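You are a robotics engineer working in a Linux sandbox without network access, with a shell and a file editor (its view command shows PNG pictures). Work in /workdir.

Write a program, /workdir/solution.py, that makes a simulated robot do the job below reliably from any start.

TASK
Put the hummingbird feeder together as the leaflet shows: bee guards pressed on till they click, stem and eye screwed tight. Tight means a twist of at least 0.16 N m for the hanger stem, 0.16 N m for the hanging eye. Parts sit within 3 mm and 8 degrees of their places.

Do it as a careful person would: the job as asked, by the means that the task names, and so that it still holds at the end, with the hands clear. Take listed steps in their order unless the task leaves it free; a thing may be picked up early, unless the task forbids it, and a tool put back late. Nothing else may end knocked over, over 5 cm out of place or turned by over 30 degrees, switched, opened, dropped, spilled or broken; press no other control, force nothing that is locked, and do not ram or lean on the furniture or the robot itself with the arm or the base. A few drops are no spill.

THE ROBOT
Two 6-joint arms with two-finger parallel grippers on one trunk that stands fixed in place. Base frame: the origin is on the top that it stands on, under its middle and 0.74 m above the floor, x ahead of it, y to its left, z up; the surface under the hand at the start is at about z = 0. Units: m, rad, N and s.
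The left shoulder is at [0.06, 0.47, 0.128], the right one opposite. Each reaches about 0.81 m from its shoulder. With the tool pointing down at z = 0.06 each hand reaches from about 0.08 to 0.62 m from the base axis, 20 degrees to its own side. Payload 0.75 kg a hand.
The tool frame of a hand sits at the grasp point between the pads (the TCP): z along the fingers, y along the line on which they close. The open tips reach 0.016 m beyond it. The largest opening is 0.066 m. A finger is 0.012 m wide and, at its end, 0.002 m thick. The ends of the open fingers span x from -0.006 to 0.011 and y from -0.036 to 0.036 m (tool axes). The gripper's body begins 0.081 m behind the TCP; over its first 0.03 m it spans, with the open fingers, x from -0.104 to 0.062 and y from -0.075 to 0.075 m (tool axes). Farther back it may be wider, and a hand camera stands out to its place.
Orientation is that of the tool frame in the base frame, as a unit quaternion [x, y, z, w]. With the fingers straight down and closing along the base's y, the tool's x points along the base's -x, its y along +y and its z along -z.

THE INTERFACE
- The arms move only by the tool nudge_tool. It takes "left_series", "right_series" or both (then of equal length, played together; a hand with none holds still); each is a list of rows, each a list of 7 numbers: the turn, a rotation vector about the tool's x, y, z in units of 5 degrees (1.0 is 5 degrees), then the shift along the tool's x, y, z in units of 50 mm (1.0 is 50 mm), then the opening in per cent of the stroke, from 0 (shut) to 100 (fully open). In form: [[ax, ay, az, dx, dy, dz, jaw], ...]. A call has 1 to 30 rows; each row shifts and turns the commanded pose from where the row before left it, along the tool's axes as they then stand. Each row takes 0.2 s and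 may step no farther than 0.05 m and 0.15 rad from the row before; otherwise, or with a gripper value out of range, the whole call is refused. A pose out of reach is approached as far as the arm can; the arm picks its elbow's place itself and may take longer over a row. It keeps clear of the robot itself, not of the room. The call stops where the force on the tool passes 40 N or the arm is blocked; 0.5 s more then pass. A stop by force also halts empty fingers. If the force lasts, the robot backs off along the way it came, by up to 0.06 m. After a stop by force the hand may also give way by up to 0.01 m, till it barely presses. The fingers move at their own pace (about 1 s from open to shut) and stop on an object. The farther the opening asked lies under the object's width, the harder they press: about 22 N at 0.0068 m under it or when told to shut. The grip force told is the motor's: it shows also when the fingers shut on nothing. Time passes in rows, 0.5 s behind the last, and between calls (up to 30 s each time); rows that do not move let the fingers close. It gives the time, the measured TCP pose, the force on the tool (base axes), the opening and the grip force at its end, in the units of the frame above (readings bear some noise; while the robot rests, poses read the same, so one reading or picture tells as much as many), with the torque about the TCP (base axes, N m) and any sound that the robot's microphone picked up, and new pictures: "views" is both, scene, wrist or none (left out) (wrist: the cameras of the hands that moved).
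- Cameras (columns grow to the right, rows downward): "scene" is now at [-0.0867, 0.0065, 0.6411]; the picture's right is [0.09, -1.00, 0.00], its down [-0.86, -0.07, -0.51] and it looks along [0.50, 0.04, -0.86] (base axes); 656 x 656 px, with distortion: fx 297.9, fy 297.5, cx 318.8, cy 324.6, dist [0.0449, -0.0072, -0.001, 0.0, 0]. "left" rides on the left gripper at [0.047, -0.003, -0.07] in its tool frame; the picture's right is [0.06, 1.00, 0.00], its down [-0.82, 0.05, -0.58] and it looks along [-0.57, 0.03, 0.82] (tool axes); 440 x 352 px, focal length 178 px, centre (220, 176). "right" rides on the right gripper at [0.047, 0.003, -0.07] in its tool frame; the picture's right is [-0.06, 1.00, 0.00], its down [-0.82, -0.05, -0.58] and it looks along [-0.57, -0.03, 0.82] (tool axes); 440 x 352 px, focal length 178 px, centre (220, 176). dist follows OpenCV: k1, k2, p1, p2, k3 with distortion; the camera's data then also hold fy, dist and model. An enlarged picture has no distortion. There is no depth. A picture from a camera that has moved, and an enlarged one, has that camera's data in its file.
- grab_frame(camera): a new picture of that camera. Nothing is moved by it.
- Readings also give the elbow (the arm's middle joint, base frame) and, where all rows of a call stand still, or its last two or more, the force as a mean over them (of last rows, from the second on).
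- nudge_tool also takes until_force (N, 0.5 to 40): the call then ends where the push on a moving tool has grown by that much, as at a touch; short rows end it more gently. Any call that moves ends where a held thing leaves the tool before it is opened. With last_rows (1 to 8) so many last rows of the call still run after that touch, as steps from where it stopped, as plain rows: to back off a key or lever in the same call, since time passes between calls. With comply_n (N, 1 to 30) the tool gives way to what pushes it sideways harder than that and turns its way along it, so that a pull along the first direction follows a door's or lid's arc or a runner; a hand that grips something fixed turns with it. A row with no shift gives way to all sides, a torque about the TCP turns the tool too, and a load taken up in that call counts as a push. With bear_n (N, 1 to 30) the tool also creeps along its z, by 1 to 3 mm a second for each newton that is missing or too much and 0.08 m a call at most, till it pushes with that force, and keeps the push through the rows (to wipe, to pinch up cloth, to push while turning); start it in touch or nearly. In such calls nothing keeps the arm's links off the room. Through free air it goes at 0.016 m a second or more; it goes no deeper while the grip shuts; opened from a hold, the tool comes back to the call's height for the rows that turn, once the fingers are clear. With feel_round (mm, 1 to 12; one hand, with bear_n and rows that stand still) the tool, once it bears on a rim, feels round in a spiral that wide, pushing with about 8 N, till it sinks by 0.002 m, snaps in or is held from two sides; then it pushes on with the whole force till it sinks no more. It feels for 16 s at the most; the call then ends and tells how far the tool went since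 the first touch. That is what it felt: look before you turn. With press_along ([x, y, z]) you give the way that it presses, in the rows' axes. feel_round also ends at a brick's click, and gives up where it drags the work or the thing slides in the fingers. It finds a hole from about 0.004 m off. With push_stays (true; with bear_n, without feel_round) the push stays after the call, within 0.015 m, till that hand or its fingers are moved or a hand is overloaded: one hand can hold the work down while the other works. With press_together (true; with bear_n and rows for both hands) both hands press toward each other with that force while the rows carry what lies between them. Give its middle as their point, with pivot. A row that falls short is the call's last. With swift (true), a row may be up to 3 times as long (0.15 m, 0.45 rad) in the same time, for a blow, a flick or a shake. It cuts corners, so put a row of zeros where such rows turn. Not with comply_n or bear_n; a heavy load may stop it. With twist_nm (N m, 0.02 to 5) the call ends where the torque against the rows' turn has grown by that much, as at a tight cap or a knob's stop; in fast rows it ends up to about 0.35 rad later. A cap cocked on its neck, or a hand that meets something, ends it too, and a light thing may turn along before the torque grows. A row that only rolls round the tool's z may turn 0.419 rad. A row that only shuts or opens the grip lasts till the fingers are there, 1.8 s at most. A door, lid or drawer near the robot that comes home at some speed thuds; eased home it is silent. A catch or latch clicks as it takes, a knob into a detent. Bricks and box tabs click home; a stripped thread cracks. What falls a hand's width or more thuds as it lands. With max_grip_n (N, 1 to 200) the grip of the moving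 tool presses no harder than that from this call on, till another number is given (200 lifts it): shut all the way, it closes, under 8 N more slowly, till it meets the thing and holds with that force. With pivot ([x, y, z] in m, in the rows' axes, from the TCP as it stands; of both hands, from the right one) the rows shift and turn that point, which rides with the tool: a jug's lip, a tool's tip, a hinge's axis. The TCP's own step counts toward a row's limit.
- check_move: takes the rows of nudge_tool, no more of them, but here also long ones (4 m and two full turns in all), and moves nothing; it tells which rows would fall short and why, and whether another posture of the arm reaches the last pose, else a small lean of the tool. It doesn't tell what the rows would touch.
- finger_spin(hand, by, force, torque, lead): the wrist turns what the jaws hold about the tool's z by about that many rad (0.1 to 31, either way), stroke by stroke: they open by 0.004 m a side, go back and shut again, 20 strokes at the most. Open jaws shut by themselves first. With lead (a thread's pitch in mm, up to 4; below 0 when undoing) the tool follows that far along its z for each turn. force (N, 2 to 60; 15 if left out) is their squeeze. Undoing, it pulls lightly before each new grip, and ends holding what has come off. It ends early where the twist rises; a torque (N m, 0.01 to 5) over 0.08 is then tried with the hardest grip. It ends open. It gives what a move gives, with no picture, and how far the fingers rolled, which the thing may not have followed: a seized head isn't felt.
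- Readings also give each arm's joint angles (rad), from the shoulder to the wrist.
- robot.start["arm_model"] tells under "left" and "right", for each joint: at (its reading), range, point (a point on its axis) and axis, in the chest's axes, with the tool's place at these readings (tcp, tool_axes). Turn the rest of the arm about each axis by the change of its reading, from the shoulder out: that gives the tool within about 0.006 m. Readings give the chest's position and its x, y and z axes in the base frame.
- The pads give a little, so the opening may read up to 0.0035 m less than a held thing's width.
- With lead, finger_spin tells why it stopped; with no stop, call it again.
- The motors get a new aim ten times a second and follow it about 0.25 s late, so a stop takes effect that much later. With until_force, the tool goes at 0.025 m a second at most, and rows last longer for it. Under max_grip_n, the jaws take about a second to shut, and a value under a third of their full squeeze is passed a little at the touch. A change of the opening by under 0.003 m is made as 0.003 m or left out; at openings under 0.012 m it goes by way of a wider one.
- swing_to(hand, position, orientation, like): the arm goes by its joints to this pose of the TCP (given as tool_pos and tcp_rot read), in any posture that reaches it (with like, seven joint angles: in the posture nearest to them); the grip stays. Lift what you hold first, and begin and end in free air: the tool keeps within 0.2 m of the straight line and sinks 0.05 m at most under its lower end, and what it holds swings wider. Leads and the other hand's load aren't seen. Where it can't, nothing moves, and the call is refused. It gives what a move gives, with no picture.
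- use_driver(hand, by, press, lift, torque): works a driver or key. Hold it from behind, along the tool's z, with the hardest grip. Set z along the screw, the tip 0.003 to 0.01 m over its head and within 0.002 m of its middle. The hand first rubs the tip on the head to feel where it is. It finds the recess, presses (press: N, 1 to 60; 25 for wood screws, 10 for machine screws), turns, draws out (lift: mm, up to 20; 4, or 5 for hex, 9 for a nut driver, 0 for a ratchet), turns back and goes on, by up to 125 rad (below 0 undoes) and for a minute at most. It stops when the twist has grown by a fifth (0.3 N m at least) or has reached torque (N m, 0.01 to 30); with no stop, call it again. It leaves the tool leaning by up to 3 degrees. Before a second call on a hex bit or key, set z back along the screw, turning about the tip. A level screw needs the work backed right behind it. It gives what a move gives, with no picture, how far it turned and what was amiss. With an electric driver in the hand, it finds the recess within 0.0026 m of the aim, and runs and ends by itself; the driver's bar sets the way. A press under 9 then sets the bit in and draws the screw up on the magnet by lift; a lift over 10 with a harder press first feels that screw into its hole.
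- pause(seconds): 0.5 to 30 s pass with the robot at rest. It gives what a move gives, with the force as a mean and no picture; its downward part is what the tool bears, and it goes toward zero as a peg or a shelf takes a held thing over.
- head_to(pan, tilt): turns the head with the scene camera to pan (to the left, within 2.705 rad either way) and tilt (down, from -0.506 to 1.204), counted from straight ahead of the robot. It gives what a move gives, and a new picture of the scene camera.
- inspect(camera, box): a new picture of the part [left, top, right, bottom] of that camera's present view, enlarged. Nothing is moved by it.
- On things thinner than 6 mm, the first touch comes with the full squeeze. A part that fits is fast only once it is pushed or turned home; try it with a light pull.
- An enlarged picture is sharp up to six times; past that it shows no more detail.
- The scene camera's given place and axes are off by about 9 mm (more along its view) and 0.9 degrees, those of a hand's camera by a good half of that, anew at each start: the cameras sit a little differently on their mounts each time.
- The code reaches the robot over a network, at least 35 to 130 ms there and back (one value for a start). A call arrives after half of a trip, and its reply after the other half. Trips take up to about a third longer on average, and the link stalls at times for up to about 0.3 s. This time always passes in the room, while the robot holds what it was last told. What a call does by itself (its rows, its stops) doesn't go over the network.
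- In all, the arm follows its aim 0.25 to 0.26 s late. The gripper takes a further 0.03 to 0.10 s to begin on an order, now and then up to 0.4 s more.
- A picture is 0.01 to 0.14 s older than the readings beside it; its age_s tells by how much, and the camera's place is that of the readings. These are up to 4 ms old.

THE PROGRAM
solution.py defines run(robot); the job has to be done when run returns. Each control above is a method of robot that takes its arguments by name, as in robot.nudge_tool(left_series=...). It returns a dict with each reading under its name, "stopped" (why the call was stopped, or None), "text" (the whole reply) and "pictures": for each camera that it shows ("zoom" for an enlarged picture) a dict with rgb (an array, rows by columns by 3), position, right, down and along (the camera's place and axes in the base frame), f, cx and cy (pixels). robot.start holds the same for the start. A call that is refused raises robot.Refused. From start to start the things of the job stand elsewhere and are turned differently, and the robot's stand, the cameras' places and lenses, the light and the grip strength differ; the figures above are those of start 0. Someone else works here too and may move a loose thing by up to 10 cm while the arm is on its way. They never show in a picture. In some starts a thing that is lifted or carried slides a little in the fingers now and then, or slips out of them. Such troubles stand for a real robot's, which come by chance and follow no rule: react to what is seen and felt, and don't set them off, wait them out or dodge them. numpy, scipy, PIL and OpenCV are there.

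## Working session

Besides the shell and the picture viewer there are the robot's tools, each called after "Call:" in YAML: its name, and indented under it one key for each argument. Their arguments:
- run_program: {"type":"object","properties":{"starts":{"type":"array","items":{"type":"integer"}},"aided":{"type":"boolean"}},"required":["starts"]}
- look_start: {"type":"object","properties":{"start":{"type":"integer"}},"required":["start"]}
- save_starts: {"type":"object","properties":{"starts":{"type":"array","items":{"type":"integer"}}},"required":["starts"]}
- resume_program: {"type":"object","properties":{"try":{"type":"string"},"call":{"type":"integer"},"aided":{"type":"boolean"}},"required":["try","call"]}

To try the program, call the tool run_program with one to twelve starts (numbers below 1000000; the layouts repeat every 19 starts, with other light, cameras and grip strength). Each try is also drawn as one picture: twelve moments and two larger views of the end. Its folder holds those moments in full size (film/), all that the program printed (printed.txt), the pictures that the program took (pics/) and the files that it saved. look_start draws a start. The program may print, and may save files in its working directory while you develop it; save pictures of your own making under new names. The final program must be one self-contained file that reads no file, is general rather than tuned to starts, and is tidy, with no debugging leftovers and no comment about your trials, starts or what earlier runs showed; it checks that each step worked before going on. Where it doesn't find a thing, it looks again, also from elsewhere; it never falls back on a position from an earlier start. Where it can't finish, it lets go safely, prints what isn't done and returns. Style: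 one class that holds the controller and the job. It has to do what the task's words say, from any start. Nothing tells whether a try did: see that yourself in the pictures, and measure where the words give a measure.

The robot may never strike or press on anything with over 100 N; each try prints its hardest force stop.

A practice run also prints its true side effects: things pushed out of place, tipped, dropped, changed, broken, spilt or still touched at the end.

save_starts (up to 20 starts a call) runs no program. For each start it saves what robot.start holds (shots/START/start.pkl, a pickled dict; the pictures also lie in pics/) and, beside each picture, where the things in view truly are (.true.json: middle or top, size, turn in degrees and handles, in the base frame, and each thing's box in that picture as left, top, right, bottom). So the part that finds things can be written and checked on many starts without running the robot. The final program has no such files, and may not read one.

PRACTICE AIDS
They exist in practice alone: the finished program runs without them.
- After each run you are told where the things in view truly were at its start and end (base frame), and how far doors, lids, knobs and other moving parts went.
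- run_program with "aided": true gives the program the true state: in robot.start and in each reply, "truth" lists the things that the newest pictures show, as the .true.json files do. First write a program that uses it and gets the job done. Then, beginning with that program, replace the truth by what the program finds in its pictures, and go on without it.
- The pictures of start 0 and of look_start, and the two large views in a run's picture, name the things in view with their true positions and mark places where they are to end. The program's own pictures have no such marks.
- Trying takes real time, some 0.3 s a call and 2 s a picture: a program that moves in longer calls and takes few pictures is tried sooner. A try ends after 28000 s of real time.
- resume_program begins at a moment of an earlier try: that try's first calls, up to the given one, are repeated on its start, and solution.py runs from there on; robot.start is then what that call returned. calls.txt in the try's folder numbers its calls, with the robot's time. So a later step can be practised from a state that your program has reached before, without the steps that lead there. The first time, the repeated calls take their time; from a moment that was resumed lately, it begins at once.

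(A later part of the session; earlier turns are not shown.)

```bash
cd /workdir && cat src/e_fit.py
```

```text
    # ------------------------------------------------------------ fitting

    def free_seats(self, kind, yaws):
        """The part that bears this kind of part, and its free seats, turned by these angles."""
        spec = KINDS[kind]
        base = next(part for part in self.parts if part.kind == spec.base)
        seats = turn(Z, np.arange(spec.count) * 72 * DEG) @ shift(np.array(spec.seat) * MM)
        for part in self.parts:
            if part.kind == kind and part.fitted:
                seats = seats[apart(seats[:, :3, 3], part.seat[:3, 3]) > 0.02]
        return base, (seats[:, None] @ turn(Z, yaws)).reshape(-1, 4, 4)

    def choose_seat(self, arm, part, chart):
        """Takes the handiest seat for the held part: near the arm, with the cover in the hand camera's view."""
        base, seats = self.free_seats(part.kind, np.arange(-18, 342, 72 if part.kind == "flower" else 15) * DEG)
        spec, poses = KINDS[part.kind], self.pose(base) @ seats @ inverse(part.T)
        cost = self.effort(arm, poses) + 30 * apart(poses[:, :3, 3], SHOULDERS[arm.side])
        if spec.count > 1:
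            cost += 2.5 * abs(wrap(heading(poses[:, :3, 0]) - heading(poses[:, :3, 3] - self.place(base))))
        if spec.threaded:
            cost += 3 * abs(self.joints(arm, poses)[:, 5] + 2.5)
        best = self.cheapest(arm, poses, cost, arm.width + PLAY, chart, lift=(spec.entry + spec.hover) * MM)
        require(best is not None, f"this arm can't bring the {part.kind} to its place")
        part.bearer, part.seat = base, seats[best]

    def off_seat(self, part):
        """A part's pose as seen from its seat."""
        return inverse(self.pose(part.bearer) @ part.seat) @ self.pose(part)

    def tool_at(self, part, height):
        """The tool pose that holds the gripped part so high over its seat."""
        return self.pose(part.bearer) @ part.seat @ rise(height) @ inverse(part.T)

    def take_aim(self, arm, part):
        """Looks at the held part and at the feeder below it."""
        if part is self.cover:
            view = self.close_up(self.scene, self.cover, self.dish)
            require(self.observe(view, self.cover), "the cover isn't seen in the hand")
            self.dish.known = self.observe(view, self.dish) is not False
            require(self.dish.known, "the dish isn't where it was seen")
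            return
        view = self.track_feeder(arm.camera, 1.5 * MM, 3 * DEG)
        self.loosen(part, SLIDE)
        require(self.look_at_load(arm, view if part is self.stem else None), f"the {part.kind} isn't seen in the hand")
        if part.bearer is self.stem:
            rod = Record(**{**vars(self.stem), "shape": SHAPES["tip" if part.kind == "eye" else "stem"]})
            self.observe(self.close_up(arm.camera, rod, margin=6 * MM), rod)

    def enter(self, arm, part):
        """Lowers the held part on to its peg or rod by the shoulder alone, which keeps it in line.
        Where it comes to stand on the tip, it is lifted and tried a little to the side."""
        entry = KINDS[part.kind].entry * MM
        k = np.arange(30)
        goals = shift(0.7 * MM * np.sqrt(k)[:, None] * turn(Z, 2.4 * k)[:, :3, 0]) @ self.tool_at(part, entry)
        for _ in range(PECKS):
            self.settle(arm, rise(3.5 * MM) @ goals[0], 1.0 * MM, 2 * MM)
            way = entry - 6 * MM - self.off_seat(part)[2, 3]
            down = np.eye(6)[1] * way / levers(arm.side, arm.q)[1, 2]
            self.follow(arm, arm.q + np.linspace(0, 1, 4)[1:, None] * down)
            if self.off_seat(part)[2, 3] < entry - 2.3 * MM:
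                return True
            goals = goals[1:][apart(goals[1:, :3, 3], self.pose(arm.tool)[:3, 3]) > 1.2 * MM]
        return False

    def fit(self, arm, part):
        """Brings the held part to its place on the feeder."""
        spec, chart = KINDS[part.kind], self.chart()
        self.choose_seat(arm, part, chart)
        hover = (spec.entry + spec.hover) * MM
        if part is self.cover:
            aside = np.array(SHOULDERS[arm.side]) - self.place(self.dish)
            self.travel(arm, shift(0.15 * aside / np.linalg.norm(aside) * [1, 1, 0]) @ self.tool_at(part, hover), chart)
            self.loosen(part, SLIDE)
            self.look_at_load(arm)
            self.loosen(self.dish, self.on_table(self.dish, self.pose(self.dish), 1.5 * MM, 0))
            self.take_aim(arm, part)
        self.travel(arm, self.tool_at(part, hover), chart)
        self.sounds = []
        for _ in range(4):
            self.take_aim(arm, part)
            part.fitted = self.enter(arm, part) and (spec.threaded or self.sink(arm, part))
            if part.fitted:
                break
            self.glide(arm, self.tool_at(part, hover), pace=0.5)
        require(part.fitted, f"the {part.kind} doesn't go on")
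        if spec.threaded:
            self.quick_stroke(arm, part, ROLLS[-1])
        else:
            if part.kind == "guard":
                self.push(arm, 15)
                self.push(arm, 0)
                part.secure = "snap" in self.sounds
            self.leave_on_seat(arm, part)
        self.glide(arm, rise(self.lift_for(part)) @ self.pose(arm.tool), pace=0.6)
        if part is self.cover:
            self.track_feeder(arm.camera, 1 * MM, 1 * DEG)
        else:
            require(self.looks_seated(self.picture(arm.camera), part) is not False, f"the {part.kind} isn't on its seat")

    def sink(self, arm, part):
        """Lowers a part that is on its peg or rod.  True if it gets down to its seat, a guard to its catch."""
        self.glide(arm, self.tool_at(part, -2.5 * MM), pace=0.35)
        limit = (4.5 if part.kind == "guard" else 2.5) * MM
        if self.off_seat(part)[2, 3] > limit:
            self.push(arm, 6)
        return self.off_seat(part)[2, 3] < limit

    def count_as_seated(self, part):
        spin = heading(self.off_seat(part)[:3, 0])
        self.assume(part, part.bearer, part.seat @ turn(Z, spin), [0.5 * MM, 0.5 * MM, 0.3 * MM, 0, 0, 2 * DEG])
        part.fitted, part.secure = True, part.secure or part.kind in ("cover", "flower", "moat")
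        if part is self.cover:  # from now on the cover is what shows where the feeder is
            self.attach(part, None)
            self.attach(self.dish, part)
            self.dish.shape = SHAPES["stud"]

    def leave_on_seat(self, arm, part):
        self.count_as_seated(part)
        wide = 2 * np.hypot(*part.shape.points.T[:2]).max() + 14 * MM
        self.let_go(arm, wide if KINDS[part.kind].threaded else arm.width + PLAY)

    def hover(self, arm, part, T):
        """Takes a hand over a tool pose at a fitted part, looks at the feeder and gives the pose anew."""
        hold = inverse(self.pose(part)) @ T
        self.take_turn(arm)
        arm.opening = STROKE
        self.travel(arm, rise(self.lift_for(part)) @ T, self.chart())
        self.track_feeder(arm.camera, 1.5 * MM, 3 * DEG)
        return self.pose(part) @ hold

    def slide_feeder(self, places, spin=0.0):
        """Draws the feeder by its topmost part to the first of these places that is in reach, and turns it."""
        top = [part for part in self.parts if part.fitted and KINDS[part.kind].count == 1][-1]
        (poses, width), chart, lift = grasps(top.kind, self.pose(top)), self.chart(top), self.lift_for(top)
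        for place, arm in product(places, sorted(self.arms, key=lambda arm: arm.parked)):
            way = shift(place * [1, 1, 0]) @ turn(Z, spin) @ shift(self.place(self.cover) * [-1, -1, 0])
            starts, ends = self.joints(arm, np.array([poses, rise(lift + 0.01) @ way @ poses]))
            cost = np.where(reachable(arm.side, ends) & (abs(ends - starts)[:, 5] < np.pi), self.effort(arm, poses), np.inf)
            best = self.cheapest(arm, poses, cost, width + PLAY, chart, lift=lift)
            if best is not None:
                return self.drag(arm, top, poses[best], way)
        raise RuntimeError("the feeder can't be moved")

    def drag(self, arm, top, grasp, way):
        self.settle(arm, rise(2 * MM) @ self.hover(arm, top, grasp), 1.5 * MM, 1.5 * MM)
        self.set_jaw(arm, 0)
        before = self.pose(arm.tool)
        self.glide(arm, way @ before, pace=0.3)
        self.cover.T = shift((self.pose(arm.tool) - way @ before)[:3, 3] * [1, 1, 0]) @ way @ self.cover.T
        self.let_go(arm, STROKE)
        self.withdraw(arm)
        self.track_feeder(arm.camera, 3 * MM, 15 * DEG)

    def press_home(self, guard):
        """Presses on a guard's top until it clicks."""
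        poses = self.pose(guard) @ rise(guard.shape.top) @ turn(Z, np.arange(24) * 15 * DEG) @ DOWN @ shift([-PAD_X, 0, -TIP_Z])
        chart = self.chart(guard)
        arm = min(self.arms, key=lambda arm: apart(SHOULDERS[arm.side], self.place(guard)))
        cost = abs(wrap(heading(poses[:, :3, 0]) - heading(self.place(guard) - self.place(self.cover))))
        best = self.cheapest(arm, poses, cost, STROKE, chart, lift=self.lift_for(guard))
        require(best is not None, "a guard is out of reach")
        home = self.hover(arm, guard, poses[best])
        self.set_jaw(arm, 6 * MM)
        self.settle(arm, rise(3 * MM) @ home, 1 * MM, 2 * MM)
        self.glide(arm, rise(-3 * MM) @ home, pace=0.3)
        self.sounds = []
        for force in (14, 20, 26):
            if "snap" not in self.sounds:
                self.push(arm, force)
        self.push(arm, 0)
        guard.secure = "snap" in self.sounds or abs((self.pose(arm.tool) - home)[2, 3]) < 2.5 * MM
        self.glide(arm, rise(0.03) @ self.pose(arm.tool), pace=0.6)
        require(guard.secure, "a guard doesn't click")

    # ------------------------------------------------------------ screwing

    def stroke(self, arm, part, end, stride, twist):
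        """Turns the gripped screw clockwise up to a reading of the wrist, and lets it go.
        Gives whether it met this twist on the way, and how far the feeder turned along."""
        angles = np.arange(stride, max(end - arm.q[5], 2 * stride), stride)[:30]
        self.send(arm, arm.aim + np.outer(angles, np.eye(6)[5]), twist_nm=twist)
        felt, before = bool(self.stopped), self.cover.T
        self.cover.T = shift((self.place(part) - self.place(self.cover)) * [1, 1, 0]) @ before
        self.track_feeder(arm.camera, 3 * MM, 30 * DEG)
        self.leave_on_seat(arm, part)
        return felt, abs(gap(before, self.cover.T)[5])

    def regrip(self, arm, part, rolls):
        """Takes a screw anew, with the wrist as far back as this range of rolls allows."""
        if part.kind == "eye":  # the fingers have to pass its ring
            self.loosen(part, [0.3 * MM] * 3 + [0, 0, 45 * DEG])
            self.observe(self.close_up(arm.camera, part, margin=6 * MM), part, 2 * MM, turn(Z, np.arange(-9, 9) * 10 * DEG))
        poses, width = grasps(part.kind, rise(1.5 * MM) @ self.pose(part))
        q = self.joints(arm, poses)
        best = np.where(q[:, 5] > rolls[0], q[:, 5], np.inf).argmin()
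        self.send(arm, [np.r_[arm.aim[:5], q[best, 5]]])
        self.grip(arm, part, poses[best], width)

    def quick_stroke(self, arm, part, end):
        """One stroke on the gripped screw.  True if it has come to its seat, where the feeder turns along."""
        self.push(arm, 2)
        felt, along = self.stroke(arm, part, end, 0.3, SEATED_TWIST)
        return felt or along > 12 * DEG

    def run_down(self, arm, part, rolls):
        for _ in range(16):
            self.regrip(arm, part, rolls)
            if self.quick_stroke(arm, part, rolls[-1]):
                return
        raise RuntimeError(f"the {part.kind} doesn't come to its seat")

    def foothold(self, helper):
        """A tool pose with the fingertips on the cover, on either side of a flower, or None."""
        skews = np.array([0, -10, 10]) * DEG
        pegs = turn(Z, np.arange(5) * 72 * DEG) @ shift([PEG_CIRCLE * MM, 0, DECK * MM])
        holds = turn(Z, skews) @ shift([6 * MM, 0, 0]) @ turn(Y, 52 * DEG) @ DOWN @ shift([2 * MM, 0, -TIP_Z])
        poses, shoulder = (self.pose(self.cover) @ pegs[:, None] @ holds).reshape(-1, 4, 4), SHOULDERS[helper.side]
        handiest = heading(shoulder - self.place(self.cover)) - np.sign(shoulder[1]) * 55 * DEG
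        cost = abs(wrap(heading(-poses[:, :3, 2]) - handiest)) + 1.2 * np.tile(abs(skews), 5)
        cost += 5 * np.maximum(0.55 - self.joints(helper, poses)[:, 4], 0)
        chart, starts = self.chart(), self.joints(helper, rise(0.01) @ poses @ rise(-0.07))
        cost[~(reachable(helper.side, starts) & self.is_clear(helper, starts, STROKE, chart, True))] = np.inf
        best = self.cheapest(helper, rise(6 * MM) @ poses, cost, STROKE, chart, lift=0.02)
        return None if best is None else poses[best]

    def steady(self, helper, arm):
        """Holds the feeder down with the helper.  Gives the rolls at which the other hand keeps clear of it."""
        T = self.foothold(helper)
        require(T is not None, "the other hand can't hold the feeder")
        tools = self.pose(arm.tool) @ turn(Z, ROLLS - arm.q[5])
        clear = np.array([cdist(carry(tool, GRIPPER_BODY), carry(T, GRIPPER_BODY)).min() > 0.014 for tool in tools])
        runs = np.split(np.arange(len(ROLLS)), np.flatnonzero(np.diff(clear)) + 1)
        rolls = ROLLS[max(runs, key=lambda run: clear[run].sum())]
        self.send(arm, [np.r_[arm.aim[:5], rolls[0]]])
        helper.opening = STROKE
        self.travel(helper, rise(0.01) @ T @ rise(-0.07), self.chart())
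        self.glide(helper, rise(0.008) @ T, pace=0.6)
        self.glide(helper, rise(-0.004) @ T, pace=0.3)
        self.push(helper, 12)
        self.confirm(helper, T, 8 * MM)
        return rolls

    def screw_tight(self, part):
        """Runs a screw down to its seat, then tightens it while the other hand holds the feeder."""
        choices = [(arm, grasp) for _, arm, grasp in self.choices(part, [0], self.chart(part))
                   if self.foothold(self.other(arm)) is not None]
        if not choices:
            for neighbour in self.loose_parts():
                if not neighbour.secure:
                    self.relay(neighbour)
        require(choices, f"the hands have no room to tighten the {part.kind}")
        arm, grasp = choices[0]
        helper = self.other(arm)
        self.glide(arm, rise(4 * MM) @ self.hover(arm, part, grasp), pace=0.7)
        if not part.snug:
            self.run_down(arm, part, ROLLS)
        part.snug = True
        rolls = self.steady(helper, arm)
        self.track_feeder(arm.camera, 2 * MM, 3 * DEG)
        for twist in TIGHT_TWISTS:
            self.regrip(arm, part, rolls)
            part.secure = self.stroke(arm, part, rolls[-1], 0.05, twist)[0]
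            if part.secure:
                break
            self.run_down(arm, part, rolls)
        self.withdraw(helper)
        self.track_feeder(arm.camera, 3 * MM, 5 * DEG)
        self.withdraw(arm)
        part.snug = part.secure
        require(part.secure, f"the {part.kind} doesn't get tight")
```

```bash
cd /workdir && sed -n 1,345p src/c_class.py
```

```text
# ---------------------------------------------------------------- the controller and the job

SLACK = np.r_[[0.25 * MM] * 3, [0.1 * DEG] * 3]  # what the model of an arm leaves unexplained
FIT_ERROR = np.r_[[0.08 * MM] * 3, [0.15 * DEG] * 3]  # what no fit of an outline gets below
WORK_PLACE = np.array([0.26, 0, 0])  # from here both arms reach all round the feeder
TOP_PLACE = np.array([0.225, 0, 0])  # and from here up to its top
WORK_ROOM = 0.13
SLIDE = np.r_[[0.7 * MM] * 3, [1.2 * DEG] * 3]  # how far a part may creep in the fingers
TILTS = (0, 12, -12, 24, -24, 36, -36, 46, -46, 50, -50)
STAND_UP_TILTS = (34, 38, 30)
SKEWS = (0, 11, -11, 22, -22)
ROLLS = np.linspace(-2.75, 2.75, 56)
SEATED_TWIST = 0.07
TIGHT_TWISTS = (0.23, 0.23, 0.23, 0.22, 0.21, 0.2, 0.19, 0.18)  # stroke by stroke, in case the fingers slip
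PECKS = 5
TRIES = 10
COLOURS = ("red", "gold", "white")


def off_work_place(places):
    return np.minimum(apart(places, WORK_PLACE), apart(places, TOP_PLACE))


class Feeder:
    """Finds the parts, drives both arms and builds the feeder."""

    def __init__(self, robot):
        self.robot = robot
        self.P = np.zeros((0, 0))
        self.head = self.node(None, np.eye(4), np.zeros(6))
        self.scene = self.camera("scene", self.head, np.eye(4), 10 * MM, 0.9 * DEG)
        self.arms = [self.new_arm(side) for side in SHOULDERS]
        self.parts = [self.node(None, np.eye(4), np.zeros(6), kind=kind, shape=SHAPES[kind],
                                known=False, fitted=False, snug=False, secure=False, bearer=None, seat=None)
                      for kind, spec in KINDS.items() for _ in range(spec.count)]
        self.dish, self.cover, self.stem = self.parts[0], self.parts[1], self.parts[-3]
        self.fixed_heights = robot_heights()
        self.sounds, self.stopped = [], ""
        self.setbacks, self.dice = 0, np.random.default_rng(0)

    # ------------------------------------------------------------ the filter

    def allot(self, sigma):
        """Adds unknowns with these standard deviations to the filter."""
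        size = len(self.P)
        self.P = np.pad(self.P, (0, len(sigma)))
        self.P[size:, size:] = np.diag(np.square(sigma))
        return slice(size, len(self.P))

    def node(self, parent, T, sigma, **more):
        """A frame whose pose on its parent is estimated."""
        return Record(parent=parent, T=T, columns=self.allot(sigma), side=None, **more)

    def camera(self, name, parent, T, off_place, off_axes):
        picture = self.robot.start["pictures"][name]
        lens = view_of(picture, None)
        return self.node(parent, T, [off_place] * 3 + [off_axes] * 3, name=name,
                         f=lens.f, centre=lens.centre, size=lens.size)

    def new_arm(self, side):
        read = self.read_tool(side, self.robot.start)
        q = backward(side, read)
        arm = Record(side=side, q=q, aim=q, bias=np.zeros(6), base=np.zeros(3),
                     opening=STROKE, width=self.robot.start[side + "_width"], parked=False,
                     angles=self.robot.start[side + "_joint angles"],
                     mount=inverse(read) @ camera_pose(self.robot.start["pictures"][side]),
                     columns=self.allot([0.012] * 3 + [0.05] * 3 + [0.012, 0.008, 0.006]))
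        arm.tool = self.node(arm, np.eye(4), SLACK)
        arm.camera = self.camera(side, arm.tool, arm.mount, 5 * MM, 0.5 * DEG)
        return arm

    def pose(self, node):
        if node is None:
            return np.eye(4)
        if node.side:
            return shift(node.base) @ forward(node.side, node.q + node.bias)
        return self.pose(node.parent) @ node.T

    def place(self, part):
        return carry(self.pose(part), part.shape.middle[None])[0]

    def sensitivity(self, node):
        """How each unknown moves a frame, as twists in the base frame."""
        if node is not None and not node.side:
            G = self.sensitivity(node.parent)
            G[:, node.columns] += adjoint(self.pose(node))
            return G
        G = np.zeros((6, len(self.P)))
        if node is not None:
            frames = links(node.side, node.q + node.bias)
            joints = [adjoint(shift(node.base) @ T)[:, 3 + axis] for T, axis in zip(frames, JOINT_AXES)]
            G[:, node.columns] = np.c_[np.transpose(joints), np.eye(6, 3)]
        return G

    def relation(self, node, other):
        """A frame's pose as seen from another, and how each unknown changes it."""
        T = self.pose(node)
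        return (inverse(self.pose(other)) @ T,
                adjoint(inverse(T)) @ (self.sensitivity(node) - self.sensitivity(other)))

    def absorb(self, J, H, pull, floor):
        """Takes in a measurement of the twist J x, unless it is too surprising."""
        soften = np.linalg.inv(np.eye(6) + H @ np.diag(floor ** 2))
        H, pull, cross = soften @ H, soften @ pull, self.P @ J.T
        blend = np.linalg.inv(np.eye(6) + H @ J @ cross)
        change = cross @ blend @ pull
        if (blend @ pull) @ (J @ change) > 36:
            return False
        self.P -= cross @ blend @ H @ cross.T
        self.P = (self.P + self.P.T) / 2 + np.diag((0.01 * change) ** 2)
        for arm in self.arms:
            arm.bias, arm.base = arm.bias + change[arm.columns][:6], arm.base + change[arm.columns][6:]
        for node in self.nodes():
            node.T = node.T @ step(change[node.columns])
        return True

    def nodes(self):
        return [self.scene] + [n for arm in self.arms for n in (arm.tool, arm.camera)] + self.parts

    def loosen(self, node, sigma):
        """Allows for a shift and turn of about this size, along the base axes."""
        self.P[node.columns, node.columns] += spread(self.pose(node), sigma)

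    def assume(self, part, parent, T, sigma):
        """Forgets what was known of a part and puts it at T on a parent."""
        part.parent, part.T, part.known = parent, T, True
        self.P[part.columns], self.P[:, part.columns] = 0, 0
        self.loosen(part, sigma)

    @staticmethod
    def forget(part):
        part.parent = None
        part.known = part.fitted = part.snug = part.secure = False

    def attach(self, part, parent):
        """From now on the part moves with this parent."""
        A = np.eye(len(self.P))
        part.T, A[part.columns] = self.relation(part, parent)
        part.parent, self.P = parent, A @ self.P @ A.T

    # ------------------------------------------------------------ looking

    def picture(self, camera, middle=None, extent=0.0):
        """A picture, or an enlarged one of this many pixels round a pixel."""
        if middle is None or extent > 0.9 * camera.size[1]:
            picture = self.robot.grab_frame(camera=camera.name)["pictures"][camera.name]
        else:
            half = camera.size / 2 * max(extent / camera.size[1], 1 / 6)
            middle = np.clip(middle, half, camera.size - half)
            box = [int(edge) for edge in np.r_[middle - half, middle + half]]
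            picture = self.robot.inspect(camera=camera.name, box=box)["pictures"]["zoom"]
        for arm in self.arms:
            if camera is arm.camera:
                arm.q = backward(arm.side, camera_pose(picture) @ inverse(arm.mount))
        return view_of(picture, camera)

    def close_up(self, camera, *parts, margin=12 * MM):
        """An enlarged picture that just holds these parts."""
        points = np.concatenate([carry(self.relation(part, camera)[0], part.shape.points) for part in parts])
        pixels = project(camera, points)
        low, high = pixels.min(0), pixels.max(0)
        extent = (high - low).max() + 2 * margin * camera.f / points[:, 2].mean()
        return self.picture(camera, (low + high) / 2, extent)

    def hidden(self, view, part):
        """The pixels in which the arms, higher parts or parts of its own colour may hide a part."""
        mask = blank(view)
        to_camera, level = inverse(self.pose(view.camera)), self.place(part)[2]
        for other in sorted(self.parts, key=lambda other: self.place(other)[2]):
            if other.known and other.columns != part.columns and other is not part.parent:
                hides = self.place(other)[2] > level or other.shape.colour == part.shape.colour
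                silhouette(view, other.shape, to_camera @ self.pose(other), mask, int(hides))
        for arm in self.arms:
            pieces = [np.concatenate(pair) for finger in fingers(arm.width) for pair in zip(finger, finger[1:])]
            if view.camera is self.scene:
                forearm = inverse(self.pose(arm.tool)) @ links(arm.side, arm.q)[2]
                pieces += GRIPPER_PIECES + [carry(forearm, FOREARM_BODY)]
            for piece in pieces:
                points = carry(to_camera @ self.pose(arm.tool), piece)
                if points[:, 2].min() > 5 * MM:
                    paint(mask, project(view, points))
        return grown(mask, int(2 + 0.5 * MM * view.f / self.relation(part, view.camera)[0][2, 3].clip(0.07)))

    def measure(self, view, part, window=None, variants=(np.eye(4),)):
        """Fits a part's outline near its expected place; None if the picture shows too little of that."""
        expected, J = self.relation(part, view.camera)
        middle = carry(expected, part.shape.middle[None])[0]
        if middle[2] < 0.03:
            return None
        hidden = self.hidden(view, part)
        if len(outline(view, part.shape, expected, hidden)[0]) < 14:
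            return None
        scale = view.f / middle[2]
        floor = FIT_ERROR + np.r_[[0.1 / scale] * 3, [0.1 / scale / part.shape.radius] * 3]
        doubt = J @ self.P @ J.T + np.diag(floor ** 2)
        if window is None:
            across = (expected[:3, :3] @ adjoint(shift(-part.shape.middle))[:3])
            across = np.c_[np.eye(2), -middle[:2] / middle[2]] @ across
            window = 3.2 * np.sqrt(np.linalg.eigvalsh(across @ doubt @ across.T)[-1])
        start = expected
        if window * scale > 2 + 0.5 * MM * scale or len(variants) > 1:
            start = match_silhouette(view, part.shape, expected @ np.array(variants), window * scale, hidden)[1]
        fit = fit_outline(view, part.shape, start, expected, doubt, hidden)
        fit.J, fit.floor = J, floor
        return fit

    def observe(self, view, part, *search):
        """Looks for a part where it is expected.  True: found, and the filter has learnt from it;
        False: it isn't there; None: the picture doesn't show enough of that place."""
        fit = self.measure(view, part, *search)
        return fit and bool(fit.share > 0.5 and self.absorb(fit.J, fit.H, fit.pull, fit.floor))

    def tint(self, view, part):
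        """How much of a part's place in a picture has its colour; None if little of it is in view."""
        T = self.relation(part, view.camera)[0]
        middle = project(view, carry(T, part.shape.middle[None])[0])
        whole = silhouette(view, part.shape, T, blank(view)) > 0
        visible = whole & (self.hidden(view, part) == 0)
        if ((middle > 0) & (middle < view.size)).all() and visible.sum() > max(0.15 * whole.sum(), 12):
            return colour_map(view, part.shape.colour)[visible].mean()
        return None

    def looks_seated(self, view, part):
        """Whether a picture shows a part on the feeder; None if it can't tell."""
        tint = self.tint(view, part)
        return None if tint is None else bool(tint > (0.2 if KINDS[part.kind].threaded else 0.4))  # brass mirrors

    def track_feeder(self, camera, slide, spin):
        """Finds the feeder after it may have shifted and turned by about this much.  Gives the picture."""
        self.loosen(self.cover, self.on_table(self.cover, self.pose(self.cover), slide, spin))
        turns = turn(Z, np.arange(-1, 1.01, 1 / 12) * min(3 * spin, 36 * DEG))
        view = self.close_up(camera, self.cover, margin=12 * MM + 3 * slide)
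        require(self.observe(view, self.cover, 3 * slide, turns), "the feeder isn't where it was seen")
        return view

    def in_sight(self, camera, poses, places):
        """Which places a hand camera at these poses shows clear of the open fingers."""
        points = carry(inverse(poses), places)
        u, v = np.moveaxis(project(camera, points) / camera.size, -1, 0)
        return ((points[..., 2] > 0.06) & (points[..., 2] < 0.35) & (abs(u - 0.5) < 0.45) & (v > 0.06)
                & ((v < 0.38) | (abs(u - 0.5) < 0.11) & (v < 0.8)))

    def bulk(self, part):
        return SHAPES["bowl"] if part is self.dish else SHAPES[part.kind]

    def loose_parts(self):
        return [part for part in self.parts if part.known and part.parent is None]

    def look_around(self, arm):
        """Corrects the arm's model by the parts that its camera shows, the loneliest part first."""
        parts = self.loose_parts()
        places = np.array([self.place(part) for part in parts])
        seen = self.in_sight(arm.camera, self.pose(arm.camera), places)

        def loneliness(k):
            return min([apart(places[k], places[j]) for j, other in enumerate(parts)
                        if j != k and other.shape.colour == parts[k].shape.colour] + [1])

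        order = [parts[k] for k in sorted(np.flatnonzero(seen), key=loneliness, reverse=True)]
        view = self.picture(arm.camera)
        before = self.P.copy(), arm.bias, arm.base, [node.T for node in self.nodes()]
        for first in range(min(3, len(order))):
            results = [self.observe(view, part) for part in order[first:] + order[:first]]
            if results.count(True) >= 2 * results.count(False):
                return
            self.P, arm.bias, arm.base = before[0].copy(), before[1], before[2]
            for node, T in zip(self.nodes(), before[3]):
                node.T = T

    def calibrate(self, arm):
        """Shows the hand camera a few groups of parts, each time with another turn of the wrist."""
        self.take_turn(arm)
        chart = self.chart()
        spots = MAP_PLACES[::16, ::16].reshape(-1, 2)
        spots = spots[(abs(apart(spots, SHOULDERS[arm.side]) - 0.38) < 0.12) & (spots[:, 0] > 0.15)]
        bearings = heading(spots - SHOULDERS[arm.side][:2])
        for yaw, tilt in ((0, 0), (70, -20), (140, 0), (-60, 20), (-130, -15)):
            poses = (shift(np.c_[spots, np.full(len(spots), 0.14)]) @ turn(Z, bearings + yaw * DEG)
                     @ DOWN @ turn(Y, tilt * DEG))
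            parts = self.loose_parts()
            seen = self.in_sight(arm.camera, poses @ arm.camera.T, np.array([self.place(p) for p in parts]))
            cost = 3 * apart(spots, self.pose(arm.tool)[:3, 3]) - 2 * np.sqrt(seen.sum(1))
            best = self.cheapest(arm, poses, cost, STROKE, chart, roomy=True)
            if best is not None:
                self.travel(arm, poses[best], chart)
                self.look_around(arm)

    # ------------------------------------------------------------ finding the parts

    def turn_head(self, pan, tilt):
        picture = self.robot.head_to(pan=pan, tilt=tilt)["pictures"]["scene"]
        self.head.T = camera_pose(picture)
        return view_of(picture, self.scene)

    def ground(self, view, pixel):
        """The place on the table, or on the cover, of a low thing that is seen at this pixel."""
        T, deck = self.pose(view.camera), self.pose(self.cover)[2, 3] + DECK * MM
        place = cast(view, T, pixel, deck + 0.01)
        if not (self.cover.known and apart(place, self.place(self.cover)) < 0.08):
            place = cast(view, T, pixel, 0.01)
        return place - [0, 0, 0.01]

    def strange_blobs(self, view, colour):
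        """The blobs of a colour over the free table that no known part accounts for."""
        T, explained = self.pose(view.camera), blank(view)
        for part in self.parts:
            shape = SHAPES["bowl" if colour == "white" and part is self.dish else part.kind]
            if part.known and (shape.colour in (colour, "warm") or part is self.cover and colour == "white"):
                silhouette(view, shape, inverse(T) @ self.pose(part), explained, int(shape.colour in (colour, "warm")))
        scale = view.f / T[2, 3]
        mask = (colour_map(view, colour) > 0.5) & (grown(explained, int(1 + 2 * MM * scale)) == 0)
        _, _, stats, middles = cv2.connectedComponentsWithStats(grown(mask.astype(np.uint8), int(1.5 * MM * scale)))
        for (left, top, wide, high, area), middle in zip(stats[1:], middles[1:]):
            place = self.ground(view, middle)
            if (area > 15 * (MM * scale) ** 2 and look_up(self.fixed_heights, place) == 0
                    and -0.07 < place[0] < 0.8 and abs(place[1]) < 0.65):
                whole = min(left, top) > 0 and (np.array([left + wide, top + high]) < view.size).all()
                yield middle, max(wide, high) * (inverse(T) @ np.r_[place, 1])[2] / view.f, whole

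    def best_rest(self, view, kind, place, tilt, hidden):
        """The best silhouette score of a part that rests near a place at this lean, and its pose."""
        T, shape = self.pose(view.camera), SHAPES[kind]
        yaws = np.arange(0, 360 if tilt % 180 else KINDS[kind].period or 1, 4 if kind == "cover" else 12)
        spins = range(0, 72, 12) if (kind, tilt) == ("flower", 90) else [90]
        poses = np.concatenate([resting(kind, place, yaws, tilt, spin) for spin in spins])
        window = (4 * MM + min(0.5 * shape.radius, 0.02)) * view.f / np.linalg.norm(T[:3, 3] - place)
        score, seen = match_silhouette(view, shape, inverse(T) @ poses, window, hidden)
        best = poses[np.abs(poses - T @ seen)[:, :3, :3].sum((1, 2)).argmin()]
        return score, shift(cast(view, T, project(view, seen[:3, 3]), best[2, 3]) - best[:3, 3]) @ best

    def identify(self, view, colour, middle, extent):
        """Takes a blob for the missing part whose silhouette fits it best, in doubt for an upright one."""
        place, choices = self.ground(view, middle), []
        for kind, spec in KINDS.items():
            if SHAPES[kind].colour.replace("warm", "red") == colour and 0.7 < extent / SHAPES[kind].radius < 3.6:
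                for tilt in spec.grips:
                    score, pose = self.best_rest(view, kind, place, tilt, blank(view))
                    choices.append((score + 0.08 * (tilt == 0), score, kind, pose))
        if choices:
            _, score, kind, pose = max(choices, key=lambda choice: choice[0])
            part = next((p for p in self.missing() if p.kind == kind), None)
            if part and score > 0.5:
                self.assume(part, None, pose, self.on_table(part, pose, 0.1, 10 * DEG))
```

```bash
cd /workdir && sed -n 346,680p src/c_class.py
```

```text
                part.known = bool(self.observe(view, part, 0))

    def recognise(self, view, part):
        """Makes sure from nearby that a loose part rests as it was seen; else learns how it does."""
        def trial(window, bonus):
            fit = self.measure(view, part, window)
            return fit.share - 0.01 * fit.surprise + bonus if fit else 0, part.T, self.P.copy(), window

        seen, hidden, trials = part.T, self.hidden(view, part), [trial(None, 0.1)]
        floor = carry(seen, part.shape.points)[:, 2].min() if posture(part.kind, seen) else seen[2, 3]
        place = np.r_[self.place(part)[:2], floor]
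        for tilt in KINDS[part.kind].grips if trials[0][0] < 0.95 else ():
            pose = self.best_rest(view, part.kind, place, tilt, hidden)[1]
            self.assume(part, None, pose, self.on_table(part, pose, 0.1, 10 * DEG))
            trials.append(trial(0, 0))
        _, part.T, self.P, window = max(trials, key=lambda result: result[0])
        part.known = bool(self.observe(view, part, window))
        require(part.known and np.linalg.norm(gap(seen, part.T)[3:]) < 0.25, f"the {part.kind} isn't as it was seen")

    def on_table(self, part, T, slide, twist):
        """The errors of a part that rests on the table."""
        if lies(part.kind, T):
            return [slide, slide, 0.5 * MM, 1.5 * DEG, 1.5 * DEG, twist]
        return [slide, slide, 0.1 * MM, 0, 0, twist if KINDS[part.kind].period else 0]

    def missing(self):
        return [part for part in self.parts if not part.known]

    def search(self, view):
        """Looks closely at each strange blob of a picture, as long as parts are missing."""
        for colour in COLOURS:
            done = []
            while any(part.shape.colour.replace("warm", "red") == colour for part in self.missing()):
                todo = [middle for middle, _, _ in self.strange_blobs(view, colour)
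                        if all(apart(middle, other) > 20 for other in done)]
                if not todo:
                    break
                done.append(todo[0])
                near = self.picture(view.camera, todo[0], 165)
                for shade in COLOURS:
                    for middle, extent, whole in self.strange_blobs(near, shade):
                        if whole:
                            self.identify(near, shade, middle, extent)

    def take_stock(self):
        """Finds the feeder anew and sees which parts are on it."""
        self.track_feeder(self.scene, 35 * MM, 30 * DEG)
        view, found = self.close_up(self.scene, self.cover, margin=0.04), self.cover.T

        def agreement(fifths):
            self.cover.T = found @ turn(Z, fifths * 72 * DEG)
            return sum(bool(self.looks_seated(view, part)) for part in self.parts[2:] if part.fitted)

        agreement(max(range(5), key=agreement))
        for part in self.parts[2:]:
            if part.fitted and (part.kind == "flower" or not part.secure) and self.looks_seated(view, part) is False:
                self.forget(part)
        for part in self.missing():
            part.bearer, seats = self.free_seats(part.kind, [0])
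            for part.seat in seats if part.kind == self.next_kind() else ():
                self.assume(part, part.bearer, part.seat, np.zeros(6))
                if self.looks_seated(view, part):
                    self.count_as_seated(part)
                    break
                self.forget(part)

    def survey(self):
        """Looks over the table, with the arms out of the way, until all parts are known.
        Where the scene camera doesn't show them all, the hand cameras search too."""
        for arm in self.arms:
            self.park(arm)
        for pan, tilt in ((0, 1.05), (0.35, 0.9), (-0.35, 0.9)):
            view = self.turn_head(pan, tilt)
            if not pan and not self.cover.known:
                self.fixed_heights = np.maximum(robot_heights(), leaflet_heights(view, self.pose(self.scene)))
            if not pan and self.cover.fitted:
                self.take_stock()
            for part in self.loose_parts():
                tint = self.tint(view, part)
                part.known = part.fitted or tint is None or tint > 0.25
            self.search(view)
            if not self.missing():
                return
        for arm in self.arms:
            shoulder = SHOULDERS[arm.side]
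            self.take_turn(arm)
            for inward, stretch, yaw in ((0, 0.35, 0), (35, 0.45, 0), (55, 0.45, -70), (70, 0.35, 0)):
                side = -np.sign(shoulder[1]) * DEG
                self.travel(arm, shift(shoulder) @ turn(Z, side * inward) @ shift([stretch, 0, 0.06])
                            @ turn(Z, side * yaw) @ DOWN, self.chart())
                self.search(self.picture(arm.camera))
                if not self.missing():
                    return
        raise RuntimeError("not found: " + ", ".join(part.kind for part in self.missing()))

    # ------------------------------------------------------------ moving

    @staticmethod
    def read_tool(side, reply):
        T = shift(reply[side + "_tool_pos"])
        T[:3, :3] = Rotation.from_quat(reply[side + "_tcp_rot"]).as_matrix()
        return T

    def take_readings(self, reply):
        for arm in self.arms:
            q = backward(arm.side, self.read_tool(arm.side, reply))
            keep, columns = np.exp(-abs(q - arm.q).max() / 0.3), arm.tool.columns
            arm.tool.T = step(keep * gap(np.eye(4), arm.tool.T))
            self.P[columns] *= keep
            self.P[:, columns] *= keep
            self.P[columns, columns] += (1 - keep ** 2) * np.diag(SLACK ** 2)
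            arm.q, arm.width, arm.angles = q, reply[arm.side + "_width"], reply[arm.side + "_joint angles"]
        self.sounds += str(reply.get("heard", "")).replace(",", " ").split()
        return reply

    def joints(self, arm, T):
        """The joint readings at which the tool truly stands at T."""
        return backward(arm.side, shift(-arm.base) @ T @ inverse(arm.tool.T)) - arm.bias

    def aim_for(self, arm, q, sense=0, force=0.0):
        """Where to aim the joints so that, coming in this sense, they stop at q and press down so hard."""
        lever, held = levers(arm.side, q), self.load(arm)
        force -= KINDS[held.kind].weight if held else 0
        return (q + np.array([1, np.linalg.norm(lever[0])]) @ (SAG + sense * FRICTION)
                - force * lever[:, 2] * [0, 1, 1, 0, 0, 0] / STIFFNESS)

    def take_command(self, arm):
        """Makes the arm's command known, by giving it one that keeps the arm where it is."""
        arm.aim = self.aim_for(arm, arm.q)
        T = forward(arm.side, arm.aim)
        with suppress(self.robot.Refused):
            self.take_readings(self.robot.swing_to(hand=arm.side, position=T[:3, 3].tolist(), like=list(arm.angles),
                                                   orientation=Rotation.from_matrix(T[:3, :3]).as_quat().tolist()))

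    def send(self, arm, aims, **options):
        """Commands these joint angles, one row each unless the step is too long.  It ends early
        where the arm falls short or meets the twist that the options name."""
        path = [arm.aim]
        for aim in aims:
            twist, change = gap(*forward(arm.side, np.array([path[-1], aim]))), aim - path[-1]
            angle = max(np.linalg.norm(twist[3:]), abs(change).max())
            count = int(max(np.linalg.norm(twist[:3]) / 0.047, angle / (0.14 if change[:5].any() else 0.41))) + 1
            path += list(np.linspace(path[-1], aim, count + 1)[1:])
        for first in range(0, len(path) - 1, 30):
            poses = forward(arm.side, np.array(path[first:first + 31]))
            steps = gap(poses[:-1], poses[1:]).round(9)
            rows = np.c_[steps[:, 3:] / (5 * DEG), steps[:, :3] / 0.05, np.full(len(steps), min(arm.opening / STROKE, 1) * 100)]
            reply = self.take_readings(self.robot.nudge_tool(**{arm.side + "_series": rows.tolist()}, **options))
            arm.aim, held = path[first + len(rows)], self.load(arm)
            self.stopped, short = reply["stopped"] or "", "out of reach" in reply["text"]
            for other in self.arms if self.stopped else [arm] if short else []:
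                self.take_command(other)
            if held and (arm.width < 2 * MM or "left the tool" in self.stopped):
                self.lose(held)
            require(not self.stopped or "twist_nm" in options and "torque" in self.stopped, self.stopped)
            if self.stopped or short:
                return

    def lose(self, part):
        if part.fitted:
            self.count_as_seated(part)
        else:
            self.forget(part)
        raise RuntimeError(f"the {part.kind} has slipped out of the fingers")

    def follow(self, arm, goals):
        """Goes through these joint readings, one row each, aiming past them by what sag and friction take."""
        aims, reached, sense = [], arm.q, np.zeros(6)
        for goal in goals:
            moves = abs(goal - reached) > 0.0012
            sense, reached = np.where(moves, np.sign(goal - reached), sense), np.where(moves, goal, reached)
            aims.append(self.aim_for(arm, goal, sense))
        self.send(arm, aims + aims[-1:])

    def drive(self, arm, path, pace):
        """Follows a path of joint readings, starting and ending gently."""
        path = np.vstack([arm.q, path])
        poses = forward(arm.side, path)
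        steps = gap(poses[:-1], poses[1:])
        length = np.maximum(np.linalg.norm(steps[:, :3], axis=1) / 0.04, np.linalg.norm(steps[:, 3:], axis=1) / 0.125)
        length = np.r_[0, np.cumsum(length + 1e-9)] / pace
        speeds = [0.3]
        while sum(speeds) < length[-1]:
            ramp = 0.3 + 0.35 * np.arange(len(speeds) + 1)
            speeds = np.minimum(np.minimum(ramp, ramp[::-1]), 1)
        times = np.cumsum(speeds) / sum(speeds) * length[-1]
        self.follow(arm, np.transpose([np.interp(times, length, column) for column in path.T]))

    def glide(self, arm, T, pace=1.0):
        """Moves the tool to T in a straight line."""
        here = self.pose(arm.tool)
        twist = gap(here, T)
        self.drive(arm, self.joints(arm, np.array([here @ step(twist * k / 6) for k in range(1, 7)])), pace)

    def settle(self, arm, T, sideways, upward):
        """Moves the tool to T and corrects until it reads within these distances of it.  The last
        millimetres are left to shoulder and wrist; a joint that sticks is urged on harder."""
        urge = np.zeros(6)
        for _ in range(5):
            off, before = (T - self.pose(arm.tool))[:3, 3], arm.q
            if np.hypot(*off[:2]) < sideways and abs(off[2]) < upward:
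                break
            if np.hypot(*off[:2]) > 4 * MM or abs(off[2]) > 8 * MM:
                self.glide(arm, T, pace=0.5)
            else:
                change = self.fine_move(arm, off, [upward, sideways, sideways])
                self.follow(arm, [arm.q + change + urge * np.sign(change)])
                urge = np.where(abs(arm.q - before) < 0.4 * abs(change), urge + 0.003, 0)

    def confirm(self, arm, T, tolerance):
        require(np.linalg.norm((self.pose(arm.tool) - T)[:3, 3]) < tolerance, "the hand hasn't got to its aim")

    def fine_move(self, arm, offset, tolerances):
        """The turns of shoulder and wrist that shift the tool, less those too small to be worth it."""
        lever = levers(arm.side, arm.q)[[1, 3, 4]]
        change = np.linalg.solve(lever.T, offset)
        change *= abs(change) * np.linalg.norm(lever, axis=1) > 0.6 * np.array(tolerances)
        return np.r_[0, change[0], 0, change[1:], 0]

    def push(self, arm, force):
        """Presses straight down with about this force."""
        aim = self.aim_for(arm, arm.q, np.array([0, 1, 1, 0, 0, 0]), force)
        self.send(arm, np.linspace(arm.aim, aim, int(abs(aim - arm.aim).max() / 0.02) + 2)[1:])

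    def set_jaw(self, arm, opening):
        arm.opening = opening
        self.send(arm, [arm.aim])

    def load(self, arm):
        return next((part for part in self.parts if part.known and part.parent is arm.tool), None)

    def chart(self, *ignored):
        """The heights of all that stands on the table, with three sizes of margin."""
        pieces = []
        for part in self.parts:
            if part.known and not any(part is other for other in ignored + tuple(map(self.load, self.arms))):
                for shape in (SHAPES["dish"], SHAPES["bowl"]) if part is self.dish else (part.shape,):
                    points = carry(self.pose(part), shape.points)
                    pieces += [points[piece] for piece in shape.pieces]
        heights = np.zeros_like(self.fixed_heights)
        for piece in sorted(pieces, key=lambda points: points[:, 2].max()):
            paint(heights, (piece[:, :2] - MAP_CORNER) / CELL, float(piece[:, 2].max()))
        heights = np.maximum(heights, self.fixed_heights)
        return Record(tight=grown(heights, 1) + 0.5 * MM, wide=grown(heights, 4) + 6 * MM,
                      roomy=grown(heights, 8) + 14 * MM)

    def clearance(self, arm, q, opening, chart, roomy=False):
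        """How high fingers, gripper and forearm stand over the chart at these joint readings."""
        frames = shift(arm.base) @ np.array(links(arm.side, q + arm.bias))
        tips, held = fingers(min(opening, STROKE)).reshape(-1, 3), self.load(arm)
        if held and roomy:
            tips = np.r_[tips, carry(held.T, self.bulk(held).points[::5])]
        bodies = ((carry(frames[-1], tips), chart.roomy if roomy else chart.tight),
                  (carry(frames[-1], GRIPPER_BODY), chart.wide), (carry(frames[2], FOREARM_BODY), chart.wide))
        return np.stack([(points[..., 2] - look_up(heights, points)).min(-1) for points, heights in bodies], -1)

    def is_clear(self, arm, q, opening, chart, roomy=False, least=0):
        """Whether the arm touches nothing at these joint readings; roomy: with room for travel."""
        return (spares_robot(arm.side, forward(arm.side, q))
                & (self.clearance(arm, q, opening, chart, roomy) > least).all(-1))

    def present_clearance(self, arm, opening, chart):
        """The clearance that a way has to keep: none is asked beyond what the arm has now."""
        return np.minimum(self.clearance(arm, arm.q, opening, chart) - MM, 0)

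    def feasible(self, arm, poses, cost, opening, chart, roomy=False, lift=0.0):
        """Which of these tool poses the arm can take, and leave by lifting, the cheapest first."""
        q = self.joints(arm, np.array([poses, rise(lift / 2) @ poses, rise(lift) @ poses]))
        order = np.flatnonzero(reachable(arm.side, q).all(0) & np.isfinite(cost))
        order = order[np.argsort(cost[order], kind="stable")]
        for first in range(0, len(order), 24):
            batch = order[first:first + 24]
            yield from batch[self.is_clear(arm, q[:, batch], opening, chart, roomy).all(0)]

    def cheapest(self, *arguments, **options):
        return next(self.feasible(*arguments, **options), None)

    def effort(self, arm, poses):
        """About how many seconds the arm needs to get to these tool poses."""
        seconds = abs((self.joints(arm, poses) - arm.q) * [2.5, 2.5, 2, 1.7, 1.7, 1.7]).max(-1)
        return seconds + 4 * self.whim(len(poses))

    def whim(self, count):
        """A share of chance in the costs after repeated setbacks, so that other ways get tried."""
        return max(self.setbacks - 1, 0) * self.dice.random(count)

    def way_to(self, arm, T, chart, leeway):
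        """Joint readings that lead to a tool pose, over and round what is in the way; or None.
        Only within the leeway of its ends may the way be narrow."""
        shoulder, goal = np.array(SHOULDERS[arm.side]), self.joints(arm, T)
        ends, opening = forward(arm.side, np.array([arm.q, goal]))[:, :3, 3], max(arm.width, arm.opening)
        least = self.present_clearance(arm, opening, chart)

        def detours(pose):
            inward = np.r_[shoulder[:2] - pose[:2, 3], 0] / apart(shoulder, pose[:3, 3])
            offsets = [inward * pull + [ahead, 0, up] for up in (0, 0.03, 0.06, 0.1, 0.15)
                       for pull, ahead in ((0, 0), (0.06, 0), (0.14, 0), (0, 0.1), (0, -0.08))]
            q = self.joints(arm, shift(offsets) @ pose)
            return q[reachable(arm.side, q, RESERVE)]

        def between(a, b):
            return np.linspace(a, b, int(abs((b - a) * [1, 1, 1, 0.5, 0.5, 0.3]).max() / 0.025) + 2)

        def is_free(a, b):
            path = between(a, b)
            away = cdist(forward(arm.side, path)[:, :3, 3], ends).min(1)
            return (self.is_clear(arm, path[away > leeway], opening, chart, True).all()
                    and self.is_clear(arm, path[away > 0.004], opening, chart, False, least).all())

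        outs = [arm.q] + [q for q in detours(self.pose(arm.tool)) if is_free(arm.q, q)]
        ins = [q for q in detours(T) if is_free(q, goal)]
        ways = sorted(([arm.q, a, b, goal] for a in outs for b in ins),
                      key=lambda way: np.linalg.norm(np.diff(way, axis=0), axis=1).sum())
        return next((np.vstack(list(map(between, way, way[1:]))) for way in ways if is_free(*way[1:3])), None)

    def travel(self, arm, T, chart):
        ways = (self.way_to(arm, T, chart, leeway) for leeway in (0.015, 0.035, 0.07, 0.14))
        way = next((way for way in ways if way is not None), None)
        require(way is not None, "there is no free way")
        arm.parked = False
        self.drive(arm, way, pace=0.8 if self.load(arm) else 1.0)
        self.confirm(arm, T, 20 * MM)

    def park(self, arm):
        """Brings an arm out of the other's way and out of the scene camera's view."""
        if not arm.parked:
            home = shift([0.28, SHOULDERS[arm.side][1], 0.25]) @ DOWN
            self.travel(arm, home, self.chart())
            arm.parked = True

    def other(self, arm):
        return self.arms[arm is self.arms[0]]

    def take_turn(self, arm):
        self.park(self.other(arm))
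```

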